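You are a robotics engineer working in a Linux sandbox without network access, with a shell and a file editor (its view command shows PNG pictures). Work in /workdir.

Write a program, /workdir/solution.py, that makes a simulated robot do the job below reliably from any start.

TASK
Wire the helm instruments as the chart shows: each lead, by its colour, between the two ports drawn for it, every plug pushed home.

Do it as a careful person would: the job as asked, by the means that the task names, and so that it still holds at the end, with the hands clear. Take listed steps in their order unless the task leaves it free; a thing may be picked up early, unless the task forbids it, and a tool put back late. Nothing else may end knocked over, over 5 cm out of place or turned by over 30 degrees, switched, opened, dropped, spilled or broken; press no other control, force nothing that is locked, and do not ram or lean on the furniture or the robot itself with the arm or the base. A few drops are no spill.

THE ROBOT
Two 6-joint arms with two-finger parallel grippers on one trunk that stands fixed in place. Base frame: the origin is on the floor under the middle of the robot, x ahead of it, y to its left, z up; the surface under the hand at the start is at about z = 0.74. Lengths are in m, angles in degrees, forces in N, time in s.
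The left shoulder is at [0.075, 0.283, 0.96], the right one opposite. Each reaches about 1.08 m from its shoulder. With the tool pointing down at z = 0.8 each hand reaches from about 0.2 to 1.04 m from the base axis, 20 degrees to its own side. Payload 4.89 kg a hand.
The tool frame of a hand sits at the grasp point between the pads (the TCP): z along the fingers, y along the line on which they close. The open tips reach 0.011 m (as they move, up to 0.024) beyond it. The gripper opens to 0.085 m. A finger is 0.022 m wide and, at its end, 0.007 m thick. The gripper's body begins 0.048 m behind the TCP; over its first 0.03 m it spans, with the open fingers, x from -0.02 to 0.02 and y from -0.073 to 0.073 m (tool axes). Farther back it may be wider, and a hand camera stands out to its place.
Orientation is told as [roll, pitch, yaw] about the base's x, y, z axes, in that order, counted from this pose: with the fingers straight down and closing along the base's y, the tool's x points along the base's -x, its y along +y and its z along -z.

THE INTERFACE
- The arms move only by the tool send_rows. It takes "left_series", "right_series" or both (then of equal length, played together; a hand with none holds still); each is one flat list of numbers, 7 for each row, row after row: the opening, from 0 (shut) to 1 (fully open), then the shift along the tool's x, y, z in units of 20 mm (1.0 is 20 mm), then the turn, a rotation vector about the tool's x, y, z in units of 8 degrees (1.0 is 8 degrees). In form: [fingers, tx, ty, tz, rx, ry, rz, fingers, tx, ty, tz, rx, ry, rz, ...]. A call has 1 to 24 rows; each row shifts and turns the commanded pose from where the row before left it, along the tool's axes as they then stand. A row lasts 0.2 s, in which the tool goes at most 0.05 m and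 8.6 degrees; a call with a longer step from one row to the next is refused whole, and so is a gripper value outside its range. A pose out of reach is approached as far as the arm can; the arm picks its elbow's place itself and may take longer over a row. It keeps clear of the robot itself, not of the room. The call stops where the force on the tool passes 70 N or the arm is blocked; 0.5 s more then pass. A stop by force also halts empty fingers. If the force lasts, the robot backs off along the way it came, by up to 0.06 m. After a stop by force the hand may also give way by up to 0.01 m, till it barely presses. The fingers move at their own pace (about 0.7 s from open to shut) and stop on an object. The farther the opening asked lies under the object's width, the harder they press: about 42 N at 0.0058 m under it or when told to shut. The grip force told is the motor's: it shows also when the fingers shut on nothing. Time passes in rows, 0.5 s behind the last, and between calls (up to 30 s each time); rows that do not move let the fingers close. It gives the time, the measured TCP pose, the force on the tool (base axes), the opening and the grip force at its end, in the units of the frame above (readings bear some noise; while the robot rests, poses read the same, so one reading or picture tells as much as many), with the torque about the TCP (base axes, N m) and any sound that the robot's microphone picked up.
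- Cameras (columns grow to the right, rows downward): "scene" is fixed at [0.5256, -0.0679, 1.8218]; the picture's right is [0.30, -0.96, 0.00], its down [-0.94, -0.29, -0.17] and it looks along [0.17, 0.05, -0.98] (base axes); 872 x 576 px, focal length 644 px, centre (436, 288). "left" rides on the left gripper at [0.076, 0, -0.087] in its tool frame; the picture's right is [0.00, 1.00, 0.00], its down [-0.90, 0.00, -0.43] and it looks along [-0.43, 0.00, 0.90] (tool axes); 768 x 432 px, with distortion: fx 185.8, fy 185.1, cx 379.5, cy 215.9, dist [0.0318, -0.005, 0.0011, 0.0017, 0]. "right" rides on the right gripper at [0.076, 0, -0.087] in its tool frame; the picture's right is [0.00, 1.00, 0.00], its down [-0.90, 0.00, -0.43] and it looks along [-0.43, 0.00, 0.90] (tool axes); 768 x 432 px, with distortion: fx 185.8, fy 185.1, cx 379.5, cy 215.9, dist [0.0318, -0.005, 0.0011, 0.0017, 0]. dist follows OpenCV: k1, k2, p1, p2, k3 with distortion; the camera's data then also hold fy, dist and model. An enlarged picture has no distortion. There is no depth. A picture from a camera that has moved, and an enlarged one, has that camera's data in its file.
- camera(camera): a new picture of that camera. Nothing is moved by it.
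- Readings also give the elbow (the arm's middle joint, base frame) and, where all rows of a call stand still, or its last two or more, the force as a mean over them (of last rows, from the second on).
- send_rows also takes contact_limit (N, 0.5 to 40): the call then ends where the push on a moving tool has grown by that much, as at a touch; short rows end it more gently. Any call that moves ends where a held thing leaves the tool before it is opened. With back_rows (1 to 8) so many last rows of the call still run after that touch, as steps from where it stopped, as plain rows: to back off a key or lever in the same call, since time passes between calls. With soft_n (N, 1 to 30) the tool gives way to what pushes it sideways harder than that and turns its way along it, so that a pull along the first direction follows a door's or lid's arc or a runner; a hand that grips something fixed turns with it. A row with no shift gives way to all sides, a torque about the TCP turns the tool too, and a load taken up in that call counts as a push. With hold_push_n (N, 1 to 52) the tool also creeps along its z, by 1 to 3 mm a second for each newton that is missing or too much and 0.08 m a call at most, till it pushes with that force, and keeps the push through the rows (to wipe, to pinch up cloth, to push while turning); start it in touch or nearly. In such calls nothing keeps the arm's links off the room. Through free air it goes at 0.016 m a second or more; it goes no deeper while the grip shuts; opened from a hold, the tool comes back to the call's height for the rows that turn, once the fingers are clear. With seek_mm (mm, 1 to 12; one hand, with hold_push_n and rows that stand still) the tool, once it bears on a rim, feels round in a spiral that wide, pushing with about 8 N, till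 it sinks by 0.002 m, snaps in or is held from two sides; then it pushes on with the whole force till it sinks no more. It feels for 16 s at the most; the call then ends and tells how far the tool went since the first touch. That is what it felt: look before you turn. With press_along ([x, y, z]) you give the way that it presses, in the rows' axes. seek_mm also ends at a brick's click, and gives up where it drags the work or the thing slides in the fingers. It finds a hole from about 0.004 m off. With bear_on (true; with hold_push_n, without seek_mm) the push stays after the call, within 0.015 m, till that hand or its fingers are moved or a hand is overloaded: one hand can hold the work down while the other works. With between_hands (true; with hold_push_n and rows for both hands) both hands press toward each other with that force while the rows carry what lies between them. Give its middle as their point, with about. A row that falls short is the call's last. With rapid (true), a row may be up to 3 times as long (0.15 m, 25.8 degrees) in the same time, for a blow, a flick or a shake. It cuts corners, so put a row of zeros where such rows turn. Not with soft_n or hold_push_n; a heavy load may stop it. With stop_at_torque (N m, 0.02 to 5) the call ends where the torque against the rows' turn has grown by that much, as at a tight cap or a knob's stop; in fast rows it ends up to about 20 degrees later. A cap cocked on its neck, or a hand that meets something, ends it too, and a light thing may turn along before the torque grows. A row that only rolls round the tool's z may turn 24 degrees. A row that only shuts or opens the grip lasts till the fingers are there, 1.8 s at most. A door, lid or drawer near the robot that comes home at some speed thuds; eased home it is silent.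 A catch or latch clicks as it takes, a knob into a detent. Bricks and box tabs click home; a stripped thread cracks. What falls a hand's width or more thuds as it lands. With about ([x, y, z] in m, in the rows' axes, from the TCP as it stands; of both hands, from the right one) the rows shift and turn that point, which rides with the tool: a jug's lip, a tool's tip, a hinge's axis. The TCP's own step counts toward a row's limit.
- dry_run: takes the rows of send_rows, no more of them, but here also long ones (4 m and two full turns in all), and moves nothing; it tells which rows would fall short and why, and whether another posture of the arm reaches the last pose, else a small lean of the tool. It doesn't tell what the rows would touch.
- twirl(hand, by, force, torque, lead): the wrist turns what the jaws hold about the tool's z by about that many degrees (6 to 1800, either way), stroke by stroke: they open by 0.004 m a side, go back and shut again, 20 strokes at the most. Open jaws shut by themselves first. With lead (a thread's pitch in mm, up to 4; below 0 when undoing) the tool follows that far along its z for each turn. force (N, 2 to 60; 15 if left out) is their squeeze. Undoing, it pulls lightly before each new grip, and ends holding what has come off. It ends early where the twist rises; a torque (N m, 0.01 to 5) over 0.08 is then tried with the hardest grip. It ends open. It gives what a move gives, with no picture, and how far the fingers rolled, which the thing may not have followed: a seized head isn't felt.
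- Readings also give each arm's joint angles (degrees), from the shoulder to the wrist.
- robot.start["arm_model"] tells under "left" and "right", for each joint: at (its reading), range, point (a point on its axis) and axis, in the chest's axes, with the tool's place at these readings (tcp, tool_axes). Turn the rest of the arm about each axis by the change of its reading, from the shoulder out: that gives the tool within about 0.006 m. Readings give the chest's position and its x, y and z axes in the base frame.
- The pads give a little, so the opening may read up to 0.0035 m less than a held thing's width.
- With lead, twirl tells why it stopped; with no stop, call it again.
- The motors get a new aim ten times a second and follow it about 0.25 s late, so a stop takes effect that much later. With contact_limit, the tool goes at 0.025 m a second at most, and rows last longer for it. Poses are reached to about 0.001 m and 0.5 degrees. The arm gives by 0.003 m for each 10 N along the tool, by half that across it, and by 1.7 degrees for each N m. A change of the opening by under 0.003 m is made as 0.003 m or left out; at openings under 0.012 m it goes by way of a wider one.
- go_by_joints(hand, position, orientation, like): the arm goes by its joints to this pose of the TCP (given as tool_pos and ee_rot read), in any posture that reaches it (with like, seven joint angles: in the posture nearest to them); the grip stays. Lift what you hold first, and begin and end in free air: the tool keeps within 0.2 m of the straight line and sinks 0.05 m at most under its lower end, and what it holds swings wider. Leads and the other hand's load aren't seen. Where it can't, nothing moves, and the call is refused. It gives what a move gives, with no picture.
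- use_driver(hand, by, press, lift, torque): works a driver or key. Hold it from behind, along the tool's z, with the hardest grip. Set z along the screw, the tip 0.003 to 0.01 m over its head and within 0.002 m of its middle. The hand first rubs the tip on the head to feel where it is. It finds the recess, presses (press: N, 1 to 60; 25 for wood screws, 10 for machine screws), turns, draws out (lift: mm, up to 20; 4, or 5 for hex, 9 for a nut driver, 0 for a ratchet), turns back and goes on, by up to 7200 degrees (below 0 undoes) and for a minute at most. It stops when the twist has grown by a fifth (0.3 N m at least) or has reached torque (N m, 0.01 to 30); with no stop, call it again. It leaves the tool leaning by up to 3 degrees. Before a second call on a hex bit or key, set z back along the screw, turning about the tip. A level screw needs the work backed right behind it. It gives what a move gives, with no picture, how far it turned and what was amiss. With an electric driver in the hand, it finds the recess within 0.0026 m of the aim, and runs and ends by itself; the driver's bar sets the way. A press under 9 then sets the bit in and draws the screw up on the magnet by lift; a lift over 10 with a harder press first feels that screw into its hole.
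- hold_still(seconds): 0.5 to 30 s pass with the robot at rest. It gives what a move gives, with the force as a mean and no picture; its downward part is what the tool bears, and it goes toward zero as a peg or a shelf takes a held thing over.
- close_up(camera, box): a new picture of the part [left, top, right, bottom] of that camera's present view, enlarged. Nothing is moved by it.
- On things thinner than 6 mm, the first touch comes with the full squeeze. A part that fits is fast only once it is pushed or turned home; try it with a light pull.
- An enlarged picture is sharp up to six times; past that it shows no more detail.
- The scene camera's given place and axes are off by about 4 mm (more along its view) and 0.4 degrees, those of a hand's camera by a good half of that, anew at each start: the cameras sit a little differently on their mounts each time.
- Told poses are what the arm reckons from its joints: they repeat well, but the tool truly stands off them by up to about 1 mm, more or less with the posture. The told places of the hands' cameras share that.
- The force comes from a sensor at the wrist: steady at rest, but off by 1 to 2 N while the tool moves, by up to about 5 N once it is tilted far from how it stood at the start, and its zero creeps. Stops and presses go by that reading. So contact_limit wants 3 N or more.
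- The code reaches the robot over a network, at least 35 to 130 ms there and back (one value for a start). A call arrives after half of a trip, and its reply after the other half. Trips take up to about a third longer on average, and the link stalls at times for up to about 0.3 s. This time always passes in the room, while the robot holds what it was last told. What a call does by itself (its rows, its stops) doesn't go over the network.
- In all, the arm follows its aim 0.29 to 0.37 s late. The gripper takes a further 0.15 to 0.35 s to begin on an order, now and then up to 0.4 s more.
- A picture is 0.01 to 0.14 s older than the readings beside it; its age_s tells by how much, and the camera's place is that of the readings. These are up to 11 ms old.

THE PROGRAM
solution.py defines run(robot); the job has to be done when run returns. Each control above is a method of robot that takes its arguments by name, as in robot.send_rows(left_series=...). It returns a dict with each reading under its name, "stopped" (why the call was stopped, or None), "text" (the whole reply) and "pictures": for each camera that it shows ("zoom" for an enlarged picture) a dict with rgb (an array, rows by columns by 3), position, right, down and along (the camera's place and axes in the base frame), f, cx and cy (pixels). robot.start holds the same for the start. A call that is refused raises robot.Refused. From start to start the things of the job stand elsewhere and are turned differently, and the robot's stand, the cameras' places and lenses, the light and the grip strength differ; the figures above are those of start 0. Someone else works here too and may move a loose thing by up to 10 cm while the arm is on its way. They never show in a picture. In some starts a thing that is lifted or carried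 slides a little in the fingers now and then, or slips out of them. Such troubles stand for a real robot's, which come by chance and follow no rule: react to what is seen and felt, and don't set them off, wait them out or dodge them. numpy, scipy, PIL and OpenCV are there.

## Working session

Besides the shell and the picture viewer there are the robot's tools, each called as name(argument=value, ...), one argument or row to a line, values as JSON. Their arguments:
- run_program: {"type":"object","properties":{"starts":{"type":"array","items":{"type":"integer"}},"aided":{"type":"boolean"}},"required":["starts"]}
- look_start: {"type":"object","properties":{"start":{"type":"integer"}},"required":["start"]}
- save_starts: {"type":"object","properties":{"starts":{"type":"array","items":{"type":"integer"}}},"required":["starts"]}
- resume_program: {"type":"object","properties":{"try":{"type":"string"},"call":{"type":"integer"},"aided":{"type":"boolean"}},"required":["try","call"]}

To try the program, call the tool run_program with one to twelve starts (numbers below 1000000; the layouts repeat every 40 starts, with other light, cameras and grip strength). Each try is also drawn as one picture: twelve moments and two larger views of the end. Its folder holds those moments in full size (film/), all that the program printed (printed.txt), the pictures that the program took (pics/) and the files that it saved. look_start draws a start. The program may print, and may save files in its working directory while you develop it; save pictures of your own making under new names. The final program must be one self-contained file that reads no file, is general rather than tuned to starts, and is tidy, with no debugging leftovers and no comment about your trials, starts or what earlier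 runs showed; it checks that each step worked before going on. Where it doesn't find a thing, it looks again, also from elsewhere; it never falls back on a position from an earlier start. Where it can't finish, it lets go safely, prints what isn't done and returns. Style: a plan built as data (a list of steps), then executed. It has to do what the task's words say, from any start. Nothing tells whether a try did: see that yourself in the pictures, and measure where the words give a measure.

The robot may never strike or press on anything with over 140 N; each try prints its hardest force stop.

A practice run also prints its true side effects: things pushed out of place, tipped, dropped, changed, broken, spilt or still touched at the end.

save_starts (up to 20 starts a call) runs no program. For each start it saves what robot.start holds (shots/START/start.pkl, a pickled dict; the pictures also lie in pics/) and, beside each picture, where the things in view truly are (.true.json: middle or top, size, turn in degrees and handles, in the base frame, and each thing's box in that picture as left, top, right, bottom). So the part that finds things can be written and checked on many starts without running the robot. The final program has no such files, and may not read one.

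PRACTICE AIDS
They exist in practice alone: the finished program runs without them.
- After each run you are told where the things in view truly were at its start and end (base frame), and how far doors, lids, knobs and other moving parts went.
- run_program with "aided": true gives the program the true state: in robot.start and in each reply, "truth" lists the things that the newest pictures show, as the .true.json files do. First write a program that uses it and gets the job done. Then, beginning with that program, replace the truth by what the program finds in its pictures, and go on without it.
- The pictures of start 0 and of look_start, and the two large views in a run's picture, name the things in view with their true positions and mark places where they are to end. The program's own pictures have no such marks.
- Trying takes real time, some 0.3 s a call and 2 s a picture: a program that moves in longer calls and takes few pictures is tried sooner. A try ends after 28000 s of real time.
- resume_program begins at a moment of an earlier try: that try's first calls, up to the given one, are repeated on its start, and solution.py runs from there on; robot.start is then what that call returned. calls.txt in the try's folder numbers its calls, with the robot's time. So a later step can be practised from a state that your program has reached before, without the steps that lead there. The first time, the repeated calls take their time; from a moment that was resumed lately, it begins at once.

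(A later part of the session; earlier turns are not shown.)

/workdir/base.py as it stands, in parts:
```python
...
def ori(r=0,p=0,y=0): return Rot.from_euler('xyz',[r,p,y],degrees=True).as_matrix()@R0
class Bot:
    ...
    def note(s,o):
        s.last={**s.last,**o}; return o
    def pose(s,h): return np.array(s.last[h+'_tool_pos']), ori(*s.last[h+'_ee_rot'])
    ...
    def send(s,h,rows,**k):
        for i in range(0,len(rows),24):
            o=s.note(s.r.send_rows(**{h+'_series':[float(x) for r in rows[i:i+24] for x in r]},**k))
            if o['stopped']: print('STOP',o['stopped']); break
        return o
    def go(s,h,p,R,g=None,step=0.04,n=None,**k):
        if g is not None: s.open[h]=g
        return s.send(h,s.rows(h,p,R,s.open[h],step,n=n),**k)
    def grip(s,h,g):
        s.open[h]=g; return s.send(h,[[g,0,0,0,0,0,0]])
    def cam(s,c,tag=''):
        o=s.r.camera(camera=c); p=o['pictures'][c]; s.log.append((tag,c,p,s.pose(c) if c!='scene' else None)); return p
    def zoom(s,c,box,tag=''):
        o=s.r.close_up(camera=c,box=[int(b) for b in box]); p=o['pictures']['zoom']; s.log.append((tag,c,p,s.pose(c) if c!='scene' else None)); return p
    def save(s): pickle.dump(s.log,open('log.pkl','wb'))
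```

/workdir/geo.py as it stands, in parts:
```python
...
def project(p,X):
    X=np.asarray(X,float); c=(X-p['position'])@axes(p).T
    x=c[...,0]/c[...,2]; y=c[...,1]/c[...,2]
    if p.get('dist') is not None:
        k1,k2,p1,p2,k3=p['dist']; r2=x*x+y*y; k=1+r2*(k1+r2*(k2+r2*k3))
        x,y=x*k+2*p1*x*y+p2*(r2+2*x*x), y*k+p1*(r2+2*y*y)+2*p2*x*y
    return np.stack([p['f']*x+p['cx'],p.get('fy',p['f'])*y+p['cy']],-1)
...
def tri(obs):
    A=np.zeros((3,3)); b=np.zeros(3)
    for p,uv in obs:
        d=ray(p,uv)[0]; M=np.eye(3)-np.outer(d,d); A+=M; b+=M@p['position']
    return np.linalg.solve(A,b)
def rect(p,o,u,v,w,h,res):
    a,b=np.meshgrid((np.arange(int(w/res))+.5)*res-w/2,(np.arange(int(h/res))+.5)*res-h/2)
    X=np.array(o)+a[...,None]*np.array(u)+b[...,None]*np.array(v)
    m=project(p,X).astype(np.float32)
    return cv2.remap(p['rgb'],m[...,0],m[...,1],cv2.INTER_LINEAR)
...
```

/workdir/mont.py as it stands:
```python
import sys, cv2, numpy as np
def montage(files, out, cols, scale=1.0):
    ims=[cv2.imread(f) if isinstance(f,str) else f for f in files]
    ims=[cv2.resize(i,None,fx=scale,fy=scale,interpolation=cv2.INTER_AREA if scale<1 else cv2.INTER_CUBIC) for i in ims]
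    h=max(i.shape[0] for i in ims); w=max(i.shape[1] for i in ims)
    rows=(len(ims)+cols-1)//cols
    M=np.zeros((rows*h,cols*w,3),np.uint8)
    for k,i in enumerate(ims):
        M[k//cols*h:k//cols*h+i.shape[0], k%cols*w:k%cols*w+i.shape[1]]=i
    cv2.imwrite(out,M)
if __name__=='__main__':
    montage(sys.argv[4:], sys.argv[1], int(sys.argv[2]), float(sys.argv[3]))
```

View /workdir/tmp/a.png

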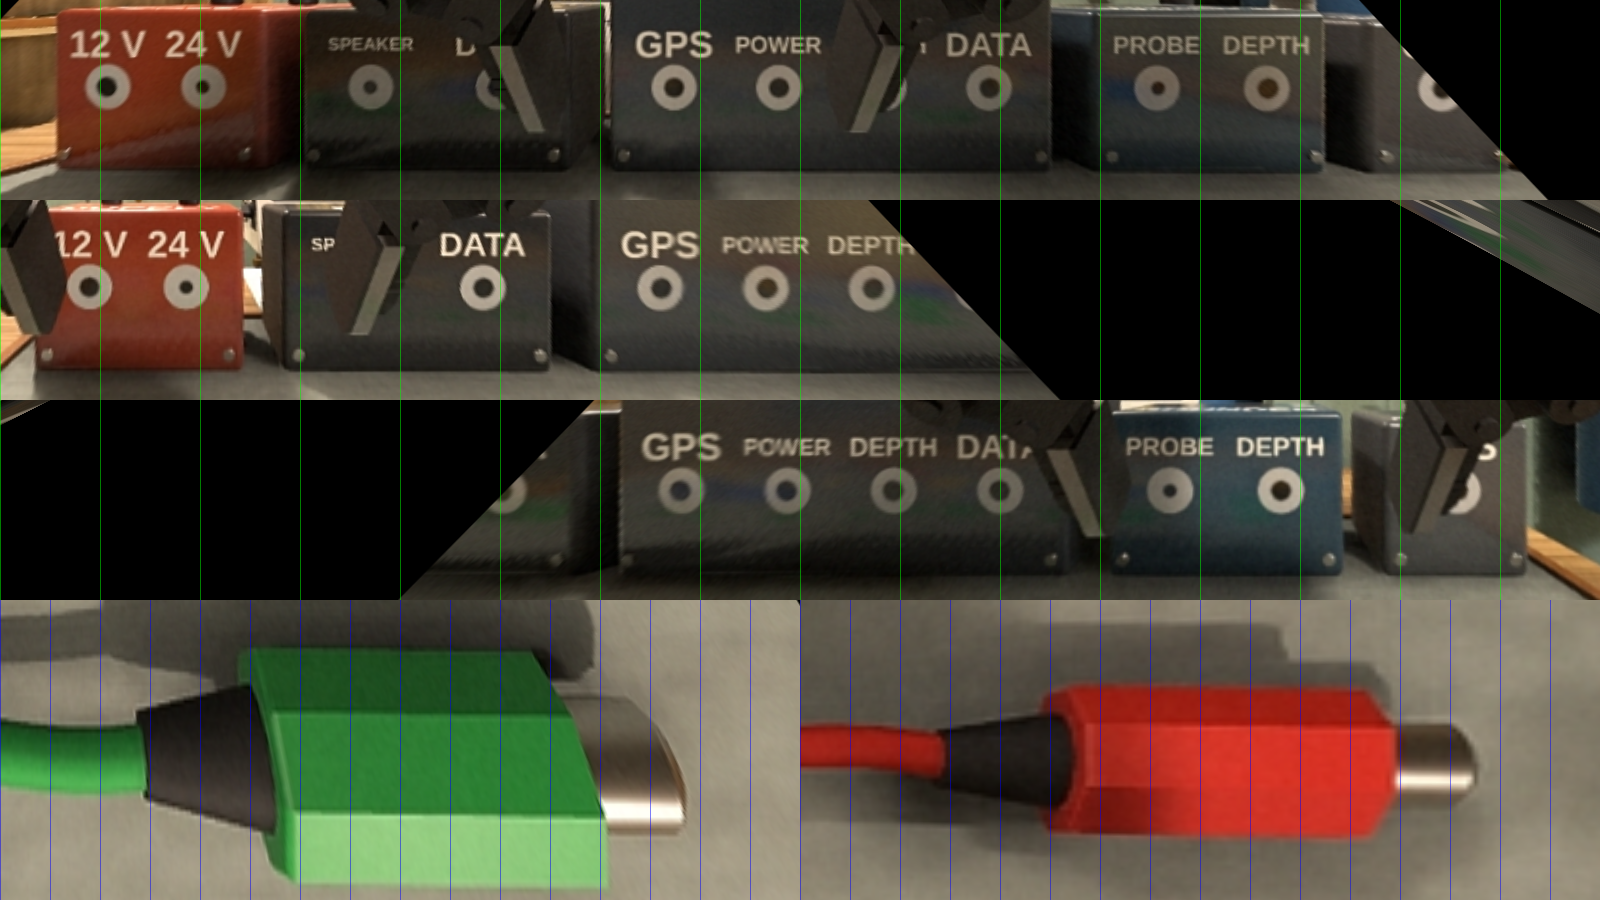

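```bash
cd /workdir; cat > rings0.py <<'E'
from geo import *
def rings(p,x,y0=0.0,w=0.9,z0=0.796,res=0.0004):
    o=np.array([x,y0,z0]); u=np.array([0,-1.,0]); v=np.array([0,0,-1.]); h=0.06
    im=rect(p,o,u,v,w,h,res); g=im.min(2).astype(np.float32)
    r=int(0.016/res); yy,xx=np.mgrid[-r:r+1,-r:r+1]; d=np.hypot(xx,yy)*res
    T=cv2.GaussianBlur(((d<0.0112)&(d>0.0048)).astype(np.float32),(0,0),1.2)
    s=cv2.matchTemplate(g,T,cv2.TM_CCOEFF_NORMED); out=[]
    while True:
        j,i=np.unravel_index(s.argmax(),s.shape)
        if s[j,i]<0.75: break
        di=dj=0
        if 0<i<s.shape[1]-1 and 0<j<s.shape[0]-1:
            di=0.5*(s[j,i-1]-s[j,i+1])/(s[j,i-1]-2*s[j,i]+s[j,i+1]); dj=0.5*(s[j-1,i]-s[j+1,i])/(s[j-1,i]-2*s[j,i]+s[j+1,i])
        X=o+u*((i+di+r+.5)*res-w/2)+v*((j+dj+r+.5)*res-h/2); out.append((X,s[j,i]))
        s[max(0,j-r):j+r,max(0,i-r):i+r]=0
    return out
if __name__=='__main__':
    L=pickle.load(open('runs/003_start0/log.pkl','rb')); D={l[0]:l[2] for l in L}
    obs={}
    Y=[0.35,0.30,0.215,0.157,0.063,0.011,-0.042,-0.095,-0.18,-0.235,-0.32]
    for k in ['front','front2','frontz','front3','frontz3','front4']:
        for X,s in rings(D[k],0.839):
            i=np.argmin(abs(np.array(Y)-X[1])); obs.setdefault(i,[]).append((D[k],project(D[k],X))); print(k,i,X.round(4),round(float(s),2))
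    for i in sorted(obs):
        if len(obs[i])>1: print(i,tri(obs[i]).round(4),len(obs[i]))
E
python3 rings0.py
```

```text
front 5 [0.839  0.0095 0.7965] 0.95
front 6 [ 0.839  -0.0439  0.796 ] 0.94
front 4 [0.839  0.0625 0.7967] 0.94
front 0 [0.839  0.3458 0.7999] 0.92
front 1 [0.839  0.2984 0.7997] 0.9
front 9 [ 0.839  -0.2415  0.7937] 0.9
front 10 [ 0.839  -0.3324  0.7924] 0.88
front 8 [ 0.839  -0.1847  0.7938] 0.87
front2 5 [0.839  0.0104 0.796 ] 0.97
front2 7 [ 0.839  -0.0957  0.7956] 0.95
front2 8 [ 0.839  -0.1813  0.7953] 0.93
front2 2 [0.839  0.2131 0.7969] 0.93
front2 4 [0.839  0.0629 0.7958] 0.92
front2 0 [0.839  0.3419 0.7967] 0.89
front2 9 [ 0.839  -0.2379  0.795 ] 0.89
front2 1 [0.839  0.2952 0.7964] 0.87
frontz 4 [0.839  0.063  0.7966] 0.9
frontz 5 [0.839  0.0106 0.7964] 0.9
front3 3 [0.839  0.1592 0.7962] 0.97
front3 5 [0.839  0.0162 0.7957] 0.95
front3 6 [ 0.839  -0.0376  0.7955] 0.93
front3 0 [0.839  0.3544 0.7967] 0.92
front3 4 [0.839  0.0699 0.7955] 0.91
front3 1 [0.839  0.3067 0.7967] 0.9
frontz3 0 [0.839  0.3547 0.7975] 0.96
frontz3 1 [0.839  0.3071 0.7973] 0.91
front4 5 [0.839  0.0068 0.7947] 0.96
front4 7 [ 0.839  -0.0991  0.7942] 0.95
front4 6 [ 0.839  -0.0459  0.7945] 0.95
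front4 9 [ 0.839  -0.2407  0.7939] 0.92
front4 4 [0.839  0.0593 0.7942] 0.91
front4 8 [ 0.839  -0.1851  0.7941] 0.88
0 [0.8476 0.3566 0.7942] 4
1 [0.8472 0.3069 0.7942] 4
4 [0.8428 0.0634 0.7943] 5
5 [0.8422 0.0098 0.7947] 5
6 [ 0.8416 -0.0441  0.7942] 3
7 [ 0.8413 -0.0976  0.7943] 2
8 [ 0.8403 -0.1846  0.794 ] 3
9 [ 0.8396 -0.2407  0.7941] 3
```

```bash
cd /workdir; python3 - <<'E'
s=open('base.py').read()
s=s.replace("o=s.r.camera(camera=c);","o=s.note(s.r.camera(camera=c));").replace("o=s.r.close_up(camera=c,box=[int(b) for b in box]);","o=s.note(s.r.close_up(camera=c,box=[int(b) for b in box]));")
s+='''    def show(s,h,tag=''):
        o=s.last; print(tag,'t',o['time_s'],o[h+'_tool_pos'],o[h+'_ee_rot'],'F',o[h+'_ft_force'],'T',o[h+'_wrist_torque'],'gap',o[h+'_finger_gap'],o[h+'_grip_force'],o['stopped'],[l for l in o['text'].split('\\n') if not l.startswith(('left','right','time','chest'))])
    def truth(s,c):
        for t in s.last.get('truth',[]):
            if t['name'].startswith(c) and 'plug' in t['name']: print('   ',{k:v for k,v in t.items() if k not in('size','box')})
'''
open('base.py','w').write(s)
E
cat base.py > solution.py; cat >> solution.py <<'E'
def run(robot):
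    b=Bot(robot); h='left'
    R=ori(0,-15,89.5); G=np.array([0.755,0.347,0.760]); tip=np.array([0,0,0.018])
    b.go(h,G-R@tip+[0,0,0.04],R,g=0.03/0.085); b.show(h,'above')
    b.cam(h,'above'); b.zoom(h,[316,200,444,272],'abovez'); b.show(h,'after zoom')
    b.go(h,G-R@tip+[0,0,0.008],R); b.show(h,'low')
    b.go(h,G-R@tip-[0,0,0.008],R,step=0.001,contact_limit=4); b.show(h,'touch')
    p,_=b.pose(h); b.go(h,p+[0,0,0.0015],R); b.show(h,'up')
    b.zoom(h,[316,215,444,287],'pre')
    b.grip(h,0); b.show(h,'shut')
    b.zoom(h,[316,215,444,287],'held0'); b.truth('green')
    p,_=b.pose(h); b.go(h,p+[0,0,0.06],R); b.show(h,'lift')
    b.zoom(h,[316,215,444,287],'held1'); b.truth('green')
    R=ori(0,-15,-0.6); P=np.array([0.8445,0.1585,0.7943]); ax=np.array([1,-0.01,0])
    b.go(h,P-ax*0.055-R@tip+[0,0,0.03],R,step=0.02); b.show(h,'carry')
    b.go(h,P-ax*0.055-R@tip,R); b.show(h,'front')
    b.cam(h,'front'); b.zoom(h,[300,215,460,305],'frontz'); b.truth('green')
    b.go(h,P-ax*0.032-R@tip,R); b.show(h,'near')
    b.zoom(h,[316,215,444,287],'near'); b.truth('green')
    for i in range(24):
        b.send(h,[[0,*(R.T@ax*0.001/0.02),0,0,0],[0]*7,[0]*7]); b.show(h,'in%d'%i)
        if b.last[h+'_ft_force'][0]<-45: break
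    b.zoom(h,[316,215,444,287],'in'); b.truth('green')
    b.grip(h,0.03/0.085); b.show(h,'open')
    p,_=b.pose(h); b.go(h,p+[-0.02,0,0.06],R)
    b.cam(h,'end'); b.zoom(h,[300,215,460,305],'endz'); b.truth('green')
    b.go(h,[0.55,0.35,1.0],ori()); b.cam('scene')
    b.save()
E
```

```text
(no output)
```

run_program(
  starts=[0],
  aided=true,
)

```text
start 0: the program ran to its end; ended at 59 s after 48 calls; force stops 0; side effects: none; picture: runs/004_start0/film.png
truly, at the start (base frame, m): red instrument lead middle [0.616, -0.046, 0.755]; red instrument plug middle [0.618, 0.239, 0.76], turned 1.0 degrees; red instrument plug middle [0.613, -0.33, 0.76], turned 1.0 degrees; yellow instrument lead middle [0.661, 0.044, 0.755]; yellow instrument plug middle [0.665, 0.328, 0.76], turned 0.0 degrees; yellow instrument plug middle [0.659, -0.241, 0.76], turned 0.0 degrees; blue instrument lead middle [0.705, -0.027, 0.755]; blue instrument plug middle [0.709, 0.258, 0.76], turned 0.0 degrees; blue instrument plug middle [0.703, -0.311, 0.76], turned 0.0 degrees; green instrument lead middle [0.752, 0.062, 0.755]; green instrument plug middle [0.755, 0.347, 0.76], turned 1.0 degrees; green instrument plug middle [0.749, -0.222, 0.76], turned 0.0 degrees
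truly, at the end (base frame, m): red instrument lead middle [0.623, -0.041, 0.755]; red instrument plug middle [0.632, 0.243, 0.76], turned 168.0 degrees; red instrument plug middle [0.614, -0.326, 0.76], turned 170.0 degrees; yellow instrument lead middle [0.67, 0.048, 0.755]; yellow instrument plug middle [0.679, 0.332, 0.76], turned 152.0 degrees; yellow instrument plug middle [0.662, -0.237, 0.76], turned 165.0 degrees; blue instrument lead middle [0.712, -0.024, 0.755]; blue instrument plug middle [0.722, 0.26, 0.76], turned 7.0 degrees; blue instrument plug middle [0.705, -0.308, 0.76], turned 115.0 degrees; green instrument lead middle [0.74, 0.041, 0.758]; green instrument plug middle [0.826, 0.163, 0.76], turned -114.0 degrees; green instrument plug middle [0.752, -0.216, 0.76], turned -8.0 degrees
.06, 0.14, 0.06] gap 0.0155 41.6 None []
in9 t 32.0 [0.8127, 0.1585, 0.8112] [-0.1, -14.1, -0.6] F [-18.5, 1.4, 2.5] T [-0.08, 0.15, 0.05] gap 0.0155 41.6 None []
in10 t 33.4 [0.8128, 0.1583, 0.8112] [0.0, -14.0, -0.5] F [-22.4, 2.9, 3.4] T [-0.06, 0.22, 0.09] gap 0.0155 41.7 None []
in11 t 34.8 [0.8129, 0.1582, 0.8109] [0.0, -13.8, -0.5] F [-25.1, 2.5, 3.5] T [-0.04, 0.27, 0.09] gap 0.0155 41.7 None []
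in12 t 36.2 [0.813, 0.158, 0.8107] [0.0, -13.7, -0.5] F [-27.7, 2.2, 3.7] T [-0.05, 0.34, 0.08] gap 0.0155 41.9 None []
in13 t 37.6 [0.8163, 0.1581, 0.8104] [-0.1, -14.0, -0.6] F [-19.9, 2.6, 2.5] T [-0.19, 0.26, 0.0] gap 0.0155 41.3 None []
in14 t 39.0 [0.8164, 0.1579, 0.8104] [0.0, -13.8, -0.6] F [-24.4, 3.7, 3.5] T [-0.19, 0.31, 0.05] gap 0.0155 42.1 None []
in15 t 40.4 [0.8165, 0.1578, 0.8103] [0.0, -13.7, -0.6] F [-27.6, 3.3, 3.6] T [-0.18, 0.36, 0.06] gap 0.0155 41.5 None []
in16 t 41.9 [0.8195, 0.1583, 0.8104] [-0.1, -13.8, -0.7] F [-20.5, 1.6, 0.4] T [-0.06, 0.32, -0.02] gap 0.0155 42.0 None []
in17 t 43.3 [0.8196, 0.1583, 0.8103] [-0.1, -13.8, -0.8] F [-23.7, 0.9, 2.1] T [-0.06, 0.33, -0.04] gap 0.0155 42.1 None []
in18 t 44.8 [0.8197, 0.1582, 0.8103] [0.0, -13.6, -0.7] F [-28.0, 2.7, 3.0] T [-0.05, 0.36, 0.0] gap 0.0155 41.5 None []
in19 t 46.2 [0.8239, 0.158, 0.8102] [-0.1, -14.1, -0.7] F [-18.1, 1.6, 2.7] T [-0.12, 0.14, -0.04] gap 0.0155 41.5 None []
in20 t 47.6 [0.824, 0.1579, 0.8102] [-0.1, -13.9, -0.8] F [-20.4, 1.5, 1.7] T [-0.13, 0.2, -0.05] gap 0.0155 42.0 None []
in21 t 49.0 [0.8241, 0.1579, 0.8102] [-0.1, -13.7, -0.8] F [-22.9, 1.1, 2.2] T [-0.12, 0.26, -0.06] gap 0.0155 42.1 None []
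in22 t 50.4 [0.8241, 0.1577, 0.8101] [0.0, -13.7, -0.7] F [-24.1, 2.6, 2.4] T [-0.08, 0.27, -0.03] gap 0.0155 42.0 None []
in23 t 51.9 [0.8242, 0.1575, 0.81] [0.0, -13.5, -0.7] F [-26.9, 2.9, 2.8] T [-0.15, 0.3, -0.05] gap 0.0155 41.3 None []
    {'name': 'green instrument plug', 'centre': [0.828, 0.157, 0.791], 'yaw': -105.0, 'tilt': 89, 'foot_top_z': [0.782, 0.8]}
    {'name': 'green instrument plug', 'centre': [0.749, -0.215, 0.76], 'yaw': 169.0, 'tilt': 90, 'foot_top_z': [0.75, 0.77]}
open t 54.2 [0.8239, 0.1576, 0.8088] [-0.1, -13.5, -0.8] F [-1.2, 0.6, 1.2] T [-0.13, -0.14, 0.01] gap 0.0304 0.0 None []
    {'name': 'green instrument plug', 'centre': [0.826, 0.163, 0.76], 'yaw': -114.0, 'tilt': 90, 'foot_top_z': [0.751, 0.769]}
    {'name': 'green instrument plug', 'centre': [0.752, -0.216, 0.76], 'yaw': -8.0, 'tilt': 90, 'foot_top_z': [0.752, 0.768]}
```

```bash
cd /workdir; head -32 runs/004_start0/printed.txt | cut -c1-230; python3 mont.py tmp/a.png 3 0.8 $(ls runs/004_start0/pics/*.png | grep -v 000_)
```

```text
above t 3.2 [0.7553, 0.3421, 0.8168] [0.0, -15.0, 89.6] F [0.1, 0.3, -0.4] T [-0.05, -0.04, 0.01] gap 0.03 0.1 None []
after zoom t 3.2 [0.7553, 0.3421, 0.8168] [0.0, -15.0, 89.6] F [0.1, 0.3, -0.4] T [-0.05, -0.04, 0.01] gap 0.03 0.1 None ['6.02 times; it has an f, cx and cy of its own']
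low t 4.5 [0.7549, 0.3423, 0.7858] [0.0, -15.0, 89.5] F [-0.1, 0.8, 0.3] T [-0.16, -0.05, 0.03] gap 0.03 0.0 None []
STOP stopped in row 13 (left hand): the force on the tool changed by as much as was asked; the commanded pose now lies on the row's line, as far along as the tool got
touch t 7.8 [0.7552, 0.3429, 0.7778] [0.0, -15.0, 89.5] F [0.2, 0.5, 1.1] T [-0.12, 0.01, 0.03] gap 0.03 0.2 stopped in row 13 (left hand): the force on the tool changed by as much as was asked; the commanded pose now lies on the 
up t 8.8 [0.755, 0.3427, 0.7787] [0.0, -15.0, 89.5] F [0.3, 0.8, 0.7] T [-0.16, 0.01, 0.02] gap 0.03 0.0 None []
shut t 10.4 [0.755, 0.3426, 0.7788] [-0.1, -15.0, 89.5] F [0.2, 0.9, 0.6] T [-0.17, 0.0, 0.02] gap 0.0155 42.4 None []
    {'name': 'green instrument plug', 'centre': [0.755, 0.347, 0.76], 'yaw': 0.0, 'tilt': 90, 'foot_top_z': [0.751, 0.768]}
    {'name': 'green instrument plug', 'centre': [0.749, -0.222, 0.76], 'yaw': 8.0, 'tilt': 90, 'foot_top_z': [0.752, 0.768]}
lift t 11.8 [0.7549, 0.3429, 0.839] [0.0, -15.0, 89.5] F [-0.6, 0.7, -0.4] T [-0.13, -0.1, -0.04] gap 0.0155 40.9 None []
    {'name': 'green instrument plug', 'centre': [0.755, 0.347, 0.82], 'yaw': 0.0, 'tilt': 90, 'foot_top_z': [0.812, 0.829]}
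    {'name': 'green instrument plug', 'centre': [0.748, -0.218, 0.76], 'yaw': 178.0, 'tilt': 90, 'foot_top_z': [0.752, 0.768]}
carry t 15.2 [0.7844, 0.1587, 0.8418] [-0.3, -14.8, -0.7] F [-0.5, 0.7, 0.3] T [-0.12, -0.04, -0.01] gap 0.0155 41.7 None []
front t 16.3 [0.7854, 0.1595, 0.8119] [0.4, -15.2, -0.4] F [-0.9, 1.1, 0.3] T [-0.17, -0.11, -0.01] gap 0.0155 42.0 None []
    {'name': 'green instrument plug', 'centre': [0.789, 0.16, 0.793], 'yaw': -86.0, 'tilt': 90, 'foot_top_z': [0.784, 0.801]}
    {'name': 'green instrument plug', 'centre': [0.744, -0.218, 0.76], 'yaw': 173.0, 'tilt': 90, 'foot_top_z': [0.749, 0.771]}
near t 17.6 [0.8075, 0.1589, 0.8111] [-0.1, -14.8, -0.6] F [-0.2, 0.9, 0.3] T [-0.15, -0.02, 0.0] gap 0.0155 42.2 None []
    {'name': 'green instrument plug', 'centre': [0.812, 0.159, 0.792], 'yaw': -92.0, 'tilt': 90, 'foot_top_z': [0.784, 0.801]}
    {'name': 'green instrument plug', 'centre': [0.744, -0.218, 0.76], 'yaw': 173.0, 'tilt': 90, 'foot_top_z': [0.749, 0.771]}
in0 t 19.2 [0.8085, 0.1593, 0.8108] [-0.1, -14.9, -0.5] F [-0.7, 1.5, 0.3] T [-0.22, -0.1, -0.01] gap 0.0155 41.9 None []
in1 t 20.6 [0.8097, 0.1587, 0.8109] [-0.1, -14.9, -0.5] F [-0.2, 0.9, 0.5] T [-0.15, -0.02, 0.01] gap 0.0155 42.1 None []
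in2 t 22.0 [0.8106, 0.1589, 0.8108] [-0.1, -14.9, -0.5] F [-0.5, 0.6, 0.5] T [-0.09, -0.06, 0.0] gap 0.0155 41.9 None []
in3 t 23.5 [0.8116, 0.1594, 0.8108] [-0.1, -14.9, -0.5] F [-0.7, 0.5, 1.1] T [-0.08, -0.05, 0.03] gap 0.0155 41.7 None []
in4 t 24.9 [0.8125, 0.1588, 0.8108] [-0.1, -14.8, -0.5] F [-2.6, 0.9, 1.3] T [-0.08, -0.04, 0.01] gap 0.0155 42.1 None []
in5 t 26.3 [0.8125, 0.1588, 0.8111] [-0.1, -14.6, -0.6] F [-4.3, 0.3, 0.1] T [-0.09, 0.01, 0.01] gap 0.0155 41.9 None []
in6 t 27.7 [0.8126, 0.1587, 0.8112] [-0.1, -14.5, -0.5] F [-9.2, 1.9, 1.7] T [-0.07, 0.08, 0.06] gap 0.0155 41.9 None []
in7 t 29.1 [0.8126, 0.1586, 0.8112] [-0.1, -14.4, -0.5] F [-12.6, 2.0, 2.1] T [-0.09, 0.1, 0.06] gap 0.0155 42.2 None []
in8 t 30.5 [0.8127, 0.1585, 0.8112] [-0.1, -14.3, -0.5] F [-15.5, 1.5, 2.0] T [-0.06, 0.14, 0.06] gap 0.0155 41.6 None []
in9 t 32.0 [0.8127, 0.1585, 0.8112] [-0.1, -14.1, -0.6] F [-18.5, 1.4, 2.5] T [-0.08, 0.15, 0.05] gap 0.0155 41.6 None []
in10 t 33.4 [0.8128, 0.1583, 0.8112] [0.0, -14.0, -0.5] F [-22.4, 2.9, 3.4] T [-0.06, 0.22, 0.09] gap 0.0155 41.7 None []
in11 t 34.8 [0.8129, 0.1582, 0.8109] [0.0, -13.8, -0.5] F [-25.1, 2.5, 3.5] T [-0.04, 0.27, 0.09] gap 0.0155 41.7 None []
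in12 t 36.2 [0.813, 0.158, 0.8107] [0.0, -13.7, -0.5] F [-27.7, 2.2, 3.7] T [-0.05, 0.34, 0.08] gap 0.0155 41.9 None []
```

View /workdir/tmp/a.png

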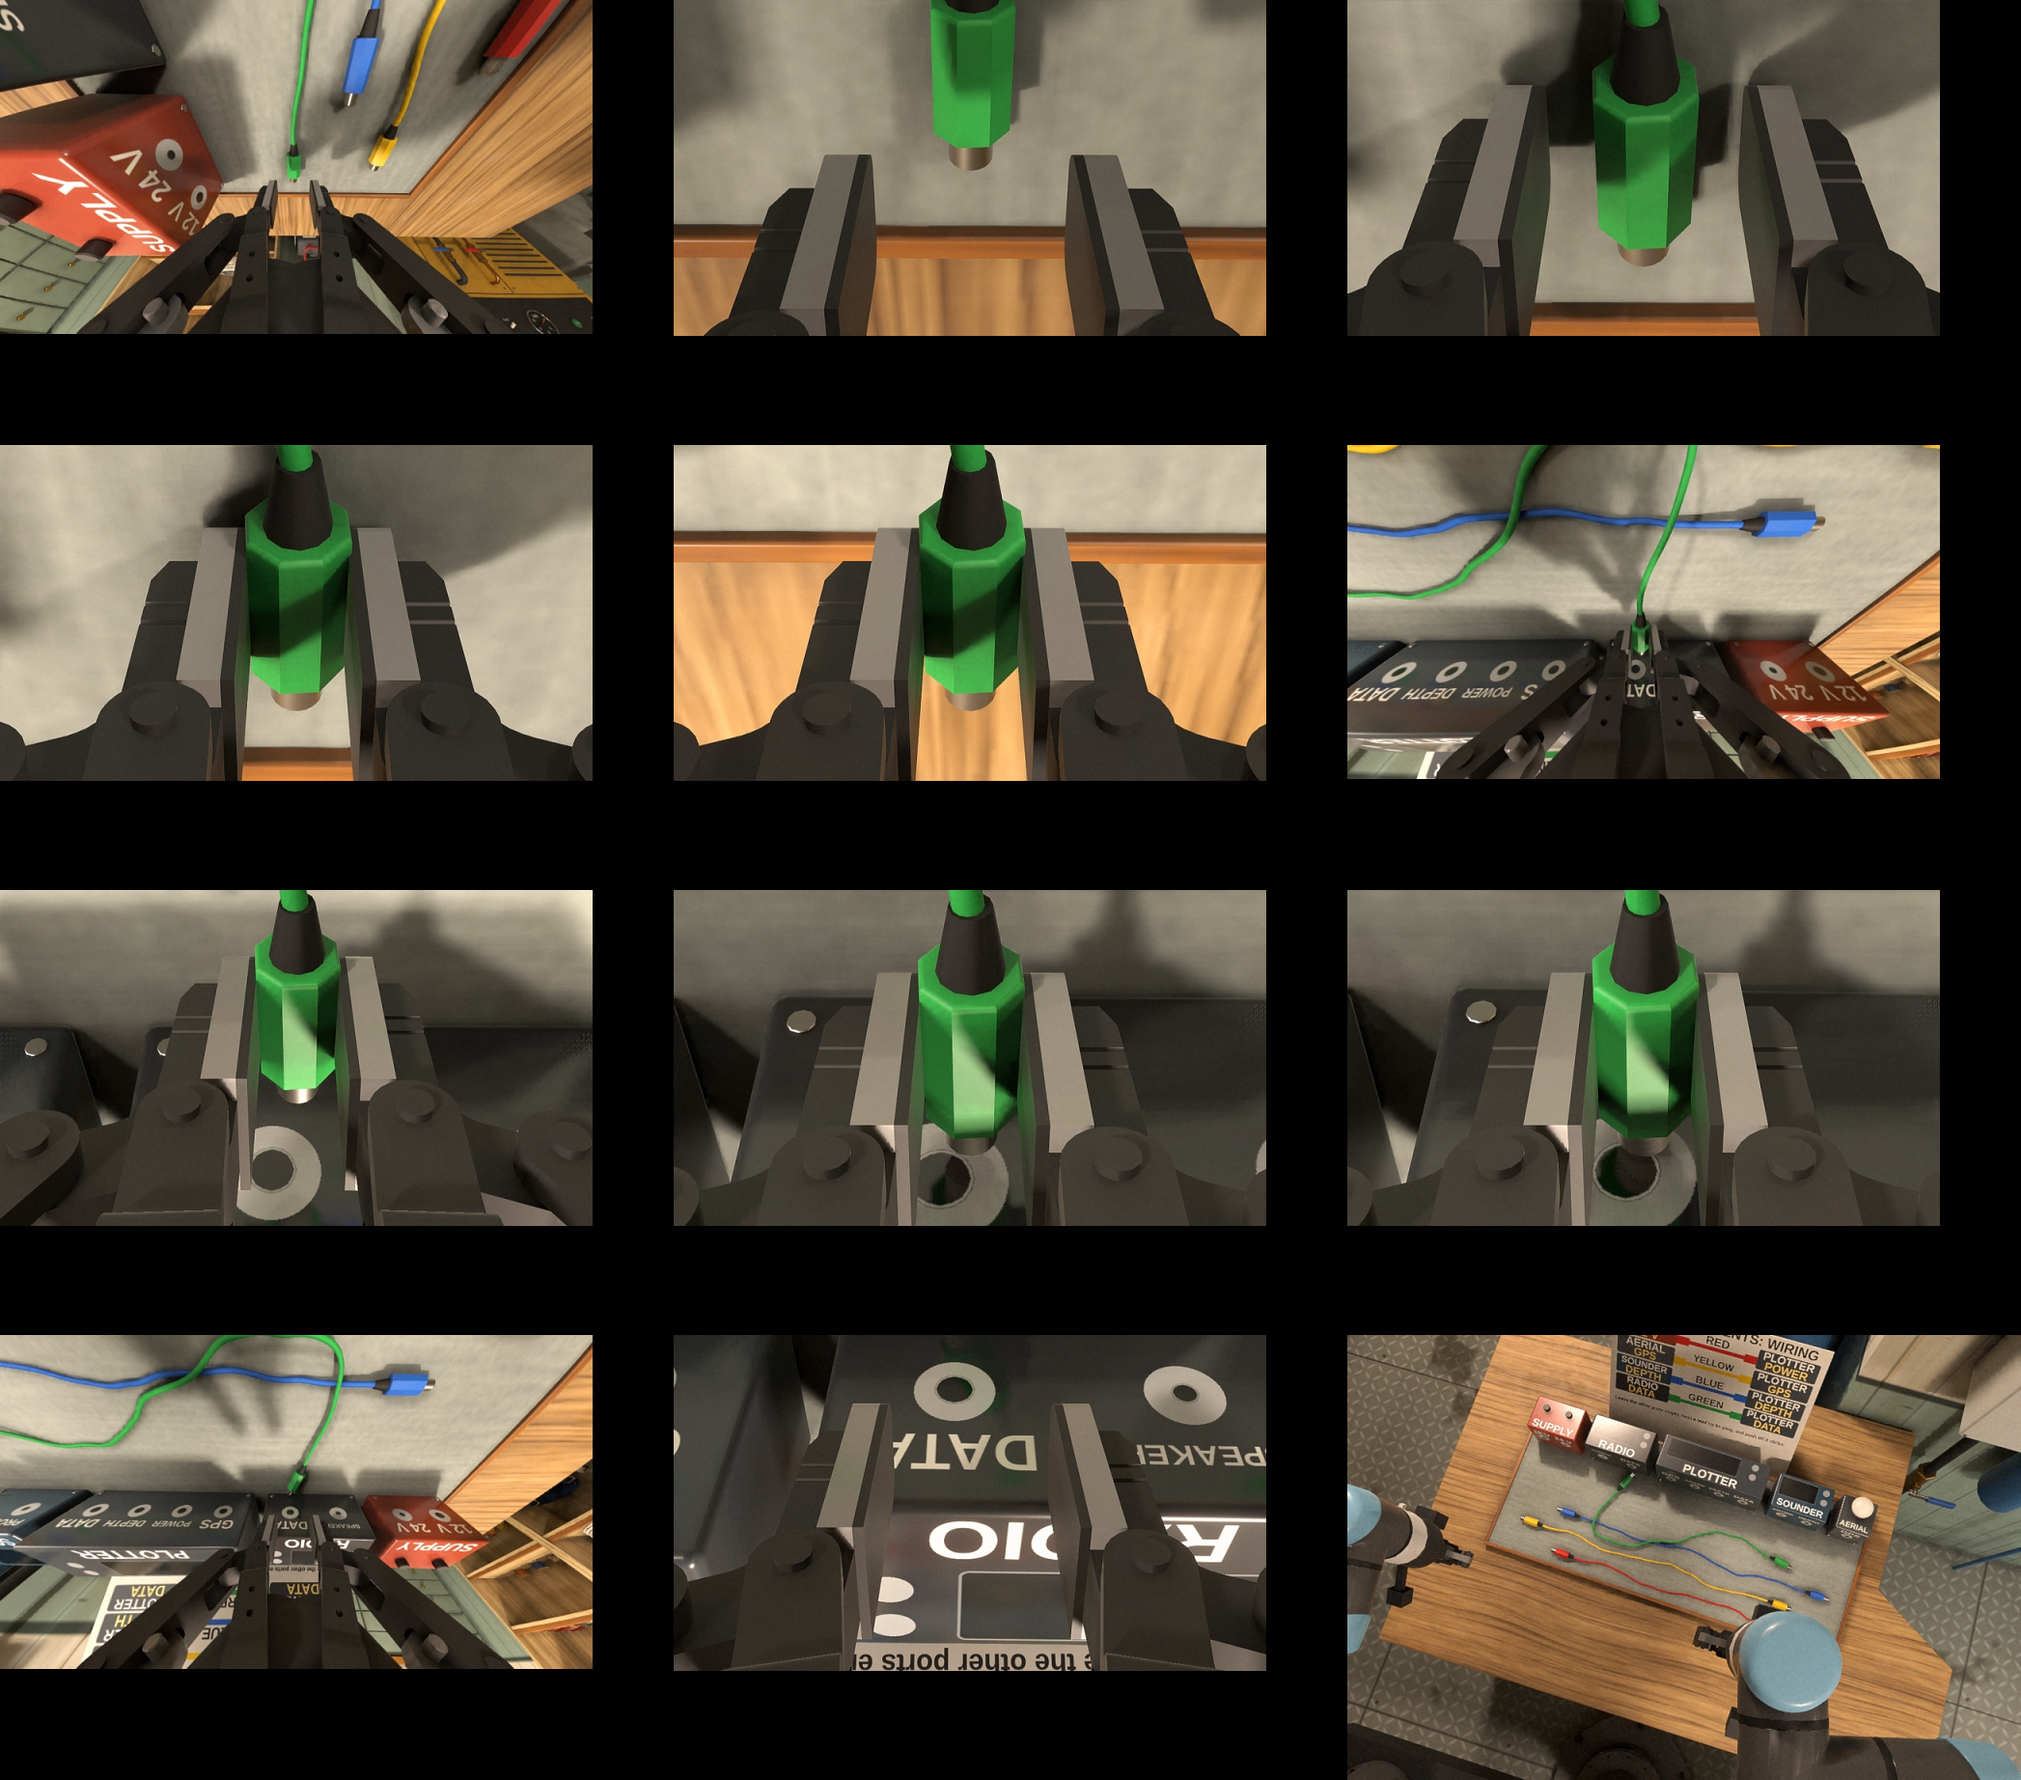

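```bash
cd /workdir; cat base.py > solution.py; cat >> solution.py <<'E'
def run(robot):
    b=Bot(robot); h='left'
    R=ori(0,-15,89.5); G=np.array([0.755,0.347,0.760]); tip=np.array([0,0,0.019])
    b.go(h,G-R@tip+[0,0,0.04],R,g=0.03/0.085)
    b.go(h,[0.755,0.3426,0.7788],R)
    b.grip(h,0); b.show(h,'shut')
    p,_=b.pose(h); b.go(h,p+[0,0,0.06],R)
    R=ori(0,-15,-0.6); P=np.array([0.8445,0.1565,0.7945]); ax=np.array([1,-0.01,0])
    b.go(h,P-ax*0.055-R@tip+[0,0,0.03],R,step=0.02)
    b.go(h,P-ax*0.032-R@tip,R); b.go(h,P-ax*0.032-R@tip,R); b.show(h,'near')
    b.zoom(h,[316,215,444,287],'near'); b.truth('green')
    for i in range(24):
        b.send(h,[[0,*(R.T@ax*0.001/0.02),0,0,0],[0]*7,[0]*7]); b.show(h,'in%d'%i)
        if i in (6,10,14): b.zoom(h,[316,215,444,287],'in')
        if b.last[h+'_ft_force'][0]<-24: break
    b.zoom(h,[316,215,444,287],'in'); b.truth('green')
    b.grip(h,0.03/0.085); b.show(h,'open')
    p,_=b.pose(h); b.go(h,p+[-0.02,0,0.06],R)
    b.zoom(h,[300,160,460,250],'endz'); b.truth('green')
    b.go(h,[0.55,0.35,1.0],ori()); b.cam('scene')
    b.save()
E
```

```text
(no output)
```

run_program(
  starts=[0],
  aided=true,
)

```text
start 0: the program ran to its end; ended at 35 s after 27 calls; force stops 0; side effects: none; picture: runs/005_start0/film.png
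truly, at the start (base frame, m): red instrument lead middle [0.616, -0.046, 0.755]; red instrument plug middle [0.618, 0.239, 0.76], turned 1.0 degrees; red instrument plug middle [0.613, -0.33, 0.76], turned 1.0 degrees; yellow instrument lead middle [0.661, 0.044, 0.755]; yellow instrument plug middle [0.665, 0.328, 0.76], turned 0.0 degrees; yellow instrument plug middle [0.659, -0.241, 0.76], turned 0.0 degrees; blue instrument lead middle [0.705, -0.027, 0.755]; blue instrument plug middle [0.709, 0.258, 0.76], turned 0.0 degrees; blue instrument plug middle [0.703, -0.311, 0.76], turned 0.0 degrees; green instrument lead middle [0.752, 0.062, 0.755]; green instrument plug middle [0.755, 0.347, 0.76], turned 1.0 degrees; green instrument plug middle [0.749, -0.222, 0.76], turned 0.0 degrees
truly, at the end (base frame, m): red instrument lead middle [0.616, -0.046, 0.755]; red instrument plug middle [0.619, 0.239, 0.76], turned 0.0 degrees; red instrument plug middle [0.613, -0.33, 0.76], turned 1.0 degrees; yellow instrument lead middle [0.661, 0.044, 0.755]; yellow instrument plug middle [0.665, 0.328, 0.76], turned 0.0 degrees; yellow instrument plug middle [0.659, -0.241, 0.76], turned 1.0 degrees; blue instrument lead middle [0.705, -0.027, 0.755]; blue instrument plug middle [0.709, 0.258, 0.76], turned 15.0 degrees; blue instrument plug middle [0.703, -0.311, 0.76], turned 0.0 degrees; green instrument lead middle [0.731, 0.039, 0.758]; green instrument plug middle [0.816, 0.161, 0.76], turned -114.0 degrees; green instrument plug middle [0.748, -0.219, 0.76], turned -5.0 degrees
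shut t 5.8 [0.7547, 0.3422, 0.7785] [0.1, -15.0, 89.6] F [-0.2, 1.0, 0.1] T [-0.18, -0.06, -0.01] gap 0.0155 42.6 None []
near t 12.2 [0.808, 0.1572, 0.8121] [0.2, -15.2, -0.8] F [0.0, 1.0, 0.3] T [-0.16, 0.02, -0.01] gap 0.0155 41.7 None []
    {'name': 'green instrument plug', 'centre': [0.813, 0.157, 0.794], 'yaw': -86.0, 'tilt': 90, 'foot_top_z': [0.785, 0.802]}
    {'name': 'green instrument plug', 'centre': [0.745, -0.219, 0.76], 'yaw': 173.0, 'tilt': 90, 'foot_top_z': [0.749, 0.771]}
in0 t 13.8 [0.809, 0.1574, 0.812] [0.2, -15.2, -0.8] F [-0.4, 1.3, 0.7] T [-0.2, -0.02, -0.04] gap 0.0155 42.0 None []
in1 t 15.2 [0.8098, 0.158, 0.8121] [0.2, -15.2, -0.8] F [-0.6, 1.3, 0.2] T [-0.2, -0.1, -0.03] gap 0.0155 42.1 None []
in2 t 16.7 [0.8108, 0.1573, 0.812] [0.2, -15.2, -0.8] F [-0.1, 1.0, 0.3] T [-0.16, 0.0, -0.02] gap 0.0155 41.9 None []
in3 t 18.1 [0.812, 0.1572, 0.812] [0.2, -15.2, -0.8] F [-0.6, 0.8, 0.2] T [-0.14, -0.02, -0.01] gap 0.0155 42.1 None []
in4 t 19.5 [0.812, 0.1573, 0.8121] [0.2, -15.0, -0.8] F [-3.4, 0.6, 0.9] T [-0.18, 0.01, -0.03] gap 0.0155 41.6 None []
in5 t 20.9 [0.8121, 0.1571, 0.8121] [0.3, -14.8, -0.7] F [-7.6, 2.1, 1.7] T [-0.13, 0.09, 0.02] gap 0.0155 41.5 None []
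in6 t 22.3 [0.8122, 0.1571, 0.8121] [0.3, -14.7, -0.7] F [-10.7, 2.2, 1.8] T [-0.14, 0.14, 0.02] gap 0.0155 41.0 None []
in7 t 23.9 [0.8122, 0.157, 0.8121] [0.3, -14.6, -0.7] F [-14.2, 1.8, 2.0] T [-0.13, 0.14, 0.03] gap 0.0155 41.6 None []
in8 t 25.3 [0.8123, 0.157, 0.812] [0.2, -14.5, -0.7] F [-17.3, 1.7, 2.2] T [-0.16, 0.19, 0.03] gap 0.0155 41.6 None []
in9 t 26.7 [0.8124, 0.1568, 0.8121] [0.1, -14.1, -0.5] F [-21.5, 2.8, 3.0] T [-0.06, 0.22, 0.11] gap 0.0155 41.9 None []
in10 t 28.2 [0.8125, 0.1569, 0.8118] [0.1, -13.9, -0.5] F [-24.3, 2.9, 3.5] T [-0.12, 0.29, 0.11] gap 0.0155 42.1 None []
    {'name': 'green instrument plug', 'centre': [0.817, 0.157, 0.793], 'yaw': -104.0, 'tilt': 89, 'foot_top_z': [0.784, 0.802]}
    {'name': 'green instrument plug', 'centre': [0.745, -0.219, 0.76], 'yaw': 173.0, 'tilt': 90, 'foot_top_z': [0.749, 0.771]}
open t 30.8 [0.8124, 0.1569, 0.8107] [0.1, -13.8, -0.5] F [-0.5, 0.8, 0.6] T [-0.15, -0.06, 0.01] gap 0.0304 0.0 None []
    {'name': 'green instrument plug', 'centre': [0.816, 0.161, 0.76], 'yaw': -114.0, 'tilt': 90, 'foot_top_z': [0.751, 0.769]}
    {'name': 'green instrument plug', 'centre': [0.748, -0.219, 0.76], 'yaw': -5.0, 'tilt': 90, 'foot_top_z': [0.752, 0.768]}
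```

```bash
cd /workdir; head -14 runs/005_start0/printed.txt | cut -c1-200; python3 mont.py tmp/a.png 3 0.6 $(ls runs/005_start0/pics/*zoom.png | grep -v 000_)
```

```text
shut t 5.8 [0.7547, 0.3422, 0.7785] [0.1, -15.0, 89.6] F [-0.2, 1.0, 0.1] T [-0.18, -0.06, -0.01] gap 0.0155 42.6 None []
near t 12.2 [0.808, 0.1572, 0.8121] [0.2, -15.2, -0.8] F [0.0, 1.0, 0.3] T [-0.16, 0.02, -0.01] gap 0.0155 41.7 None []
    {'name': 'green instrument plug', 'centre': [0.813, 0.157, 0.794], 'yaw': -86.0, 'tilt': 90, 'foot_top_z': [0.785, 0.802]}
    {'name': 'green instrument plug', 'centre': [0.745, -0.219, 0.76], 'yaw': 173.0, 'tilt': 90, 'foot_top_z': [0.749, 0.771]}
in0 t 13.8 [0.809, 0.1574, 0.812] [0.2, -15.2, -0.8] F [-0.4, 1.3, 0.7] T [-0.2, -0.02, -0.04] gap 0.0155 42.0 None []
in1 t 15.2 [0.8098, 0.158, 0.8121] [0.2, -15.2, -0.8] F [-0.6, 1.3, 0.2] T [-0.2, -0.1, -0.03] gap 0.0155 42.1 None []
in2 t 16.7 [0.8108, 0.1573, 0.812] [0.2, -15.2, -0.8] F [-0.1, 1.0, 0.3] T [-0.16, 0.0, -0.02] gap 0.0155 41.9 None []
in3 t 18.1 [0.812, 0.1572, 0.812] [0.2, -15.2, -0.8] F [-0.6, 0.8, 0.2] T [-0.14, -0.02, -0.01] gap 0.0155 42.1 None []
in4 t 19.5 [0.812, 0.1573, 0.8121] [0.2, -15.0, -0.8] F [-3.4, 0.6, 0.9] T [-0.18, 0.01, -0.03] gap 0.0155 41.6 None []
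in5 t 20.9 [0.8121, 0.1571, 0.8121] [0.3, -14.8, -0.7] F [-7.6, 2.1, 1.7] T [-0.13, 0.09, 0.02] gap 0.0155 41.5 None []
in6 t 22.3 [0.8122, 0.1571, 0.8121] [0.3, -14.7, -0.7] F [-10.7, 2.2, 1.8] T [-0.14, 0.14, 0.02] gap 0.0155 41.0 None []
in7 t 23.9 [0.8122, 0.157, 0.8121] [0.3, -14.6, -0.7] F [-14.2, 1.8, 2.0] T [-0.13, 0.14, 0.03] gap 0.0155 41.6 None []
in8 t 25.3 [0.8123, 0.157, 0.812] [0.2, -14.5, -0.7] F [-17.3, 1.7, 2.2] T [-0.16, 0.19, 0.03] gap 0.0155 41.6 None []
in9 t 26.7 [0.8124, 0.1568, 0.8121] [0.1, -14.1, -0.5] F [-21.5, 2.8, 3.0] T [-0.06, 0.22, 0.11] gap 0.0155 41.9 None []
```

View /workdir/tmp/a.png

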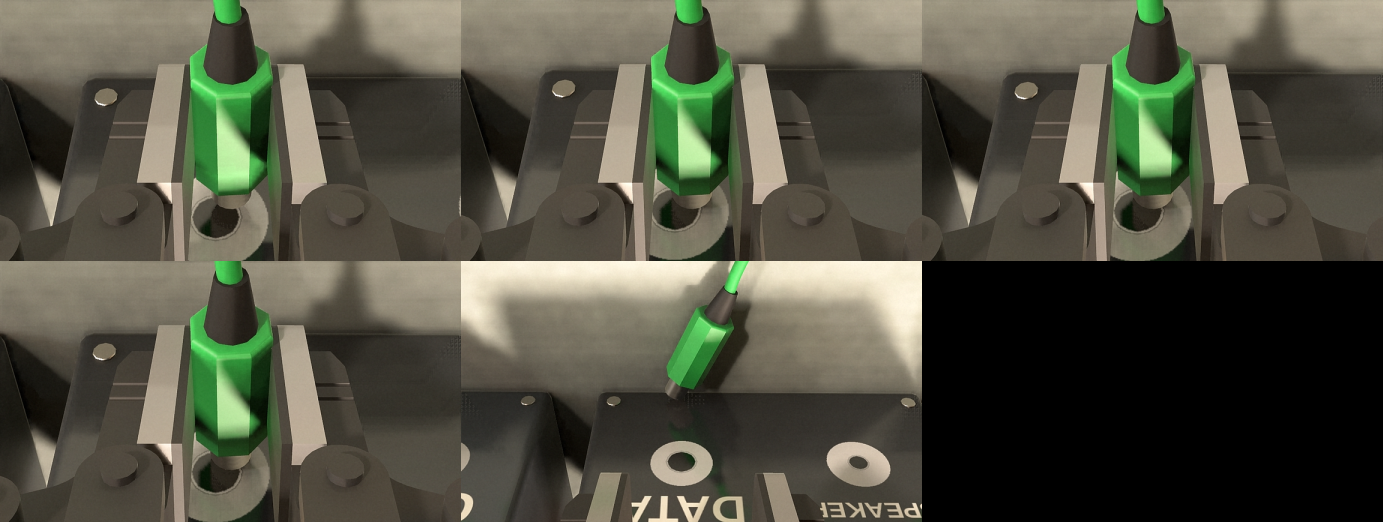

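```bash
cd /workdir; sed -i 's/P=np.array(\[0.8445,0.1565,0.7945\])/P=np.array([0.8445,0.1540,0.7990])/' solution.py
```

```text
(no output)
```

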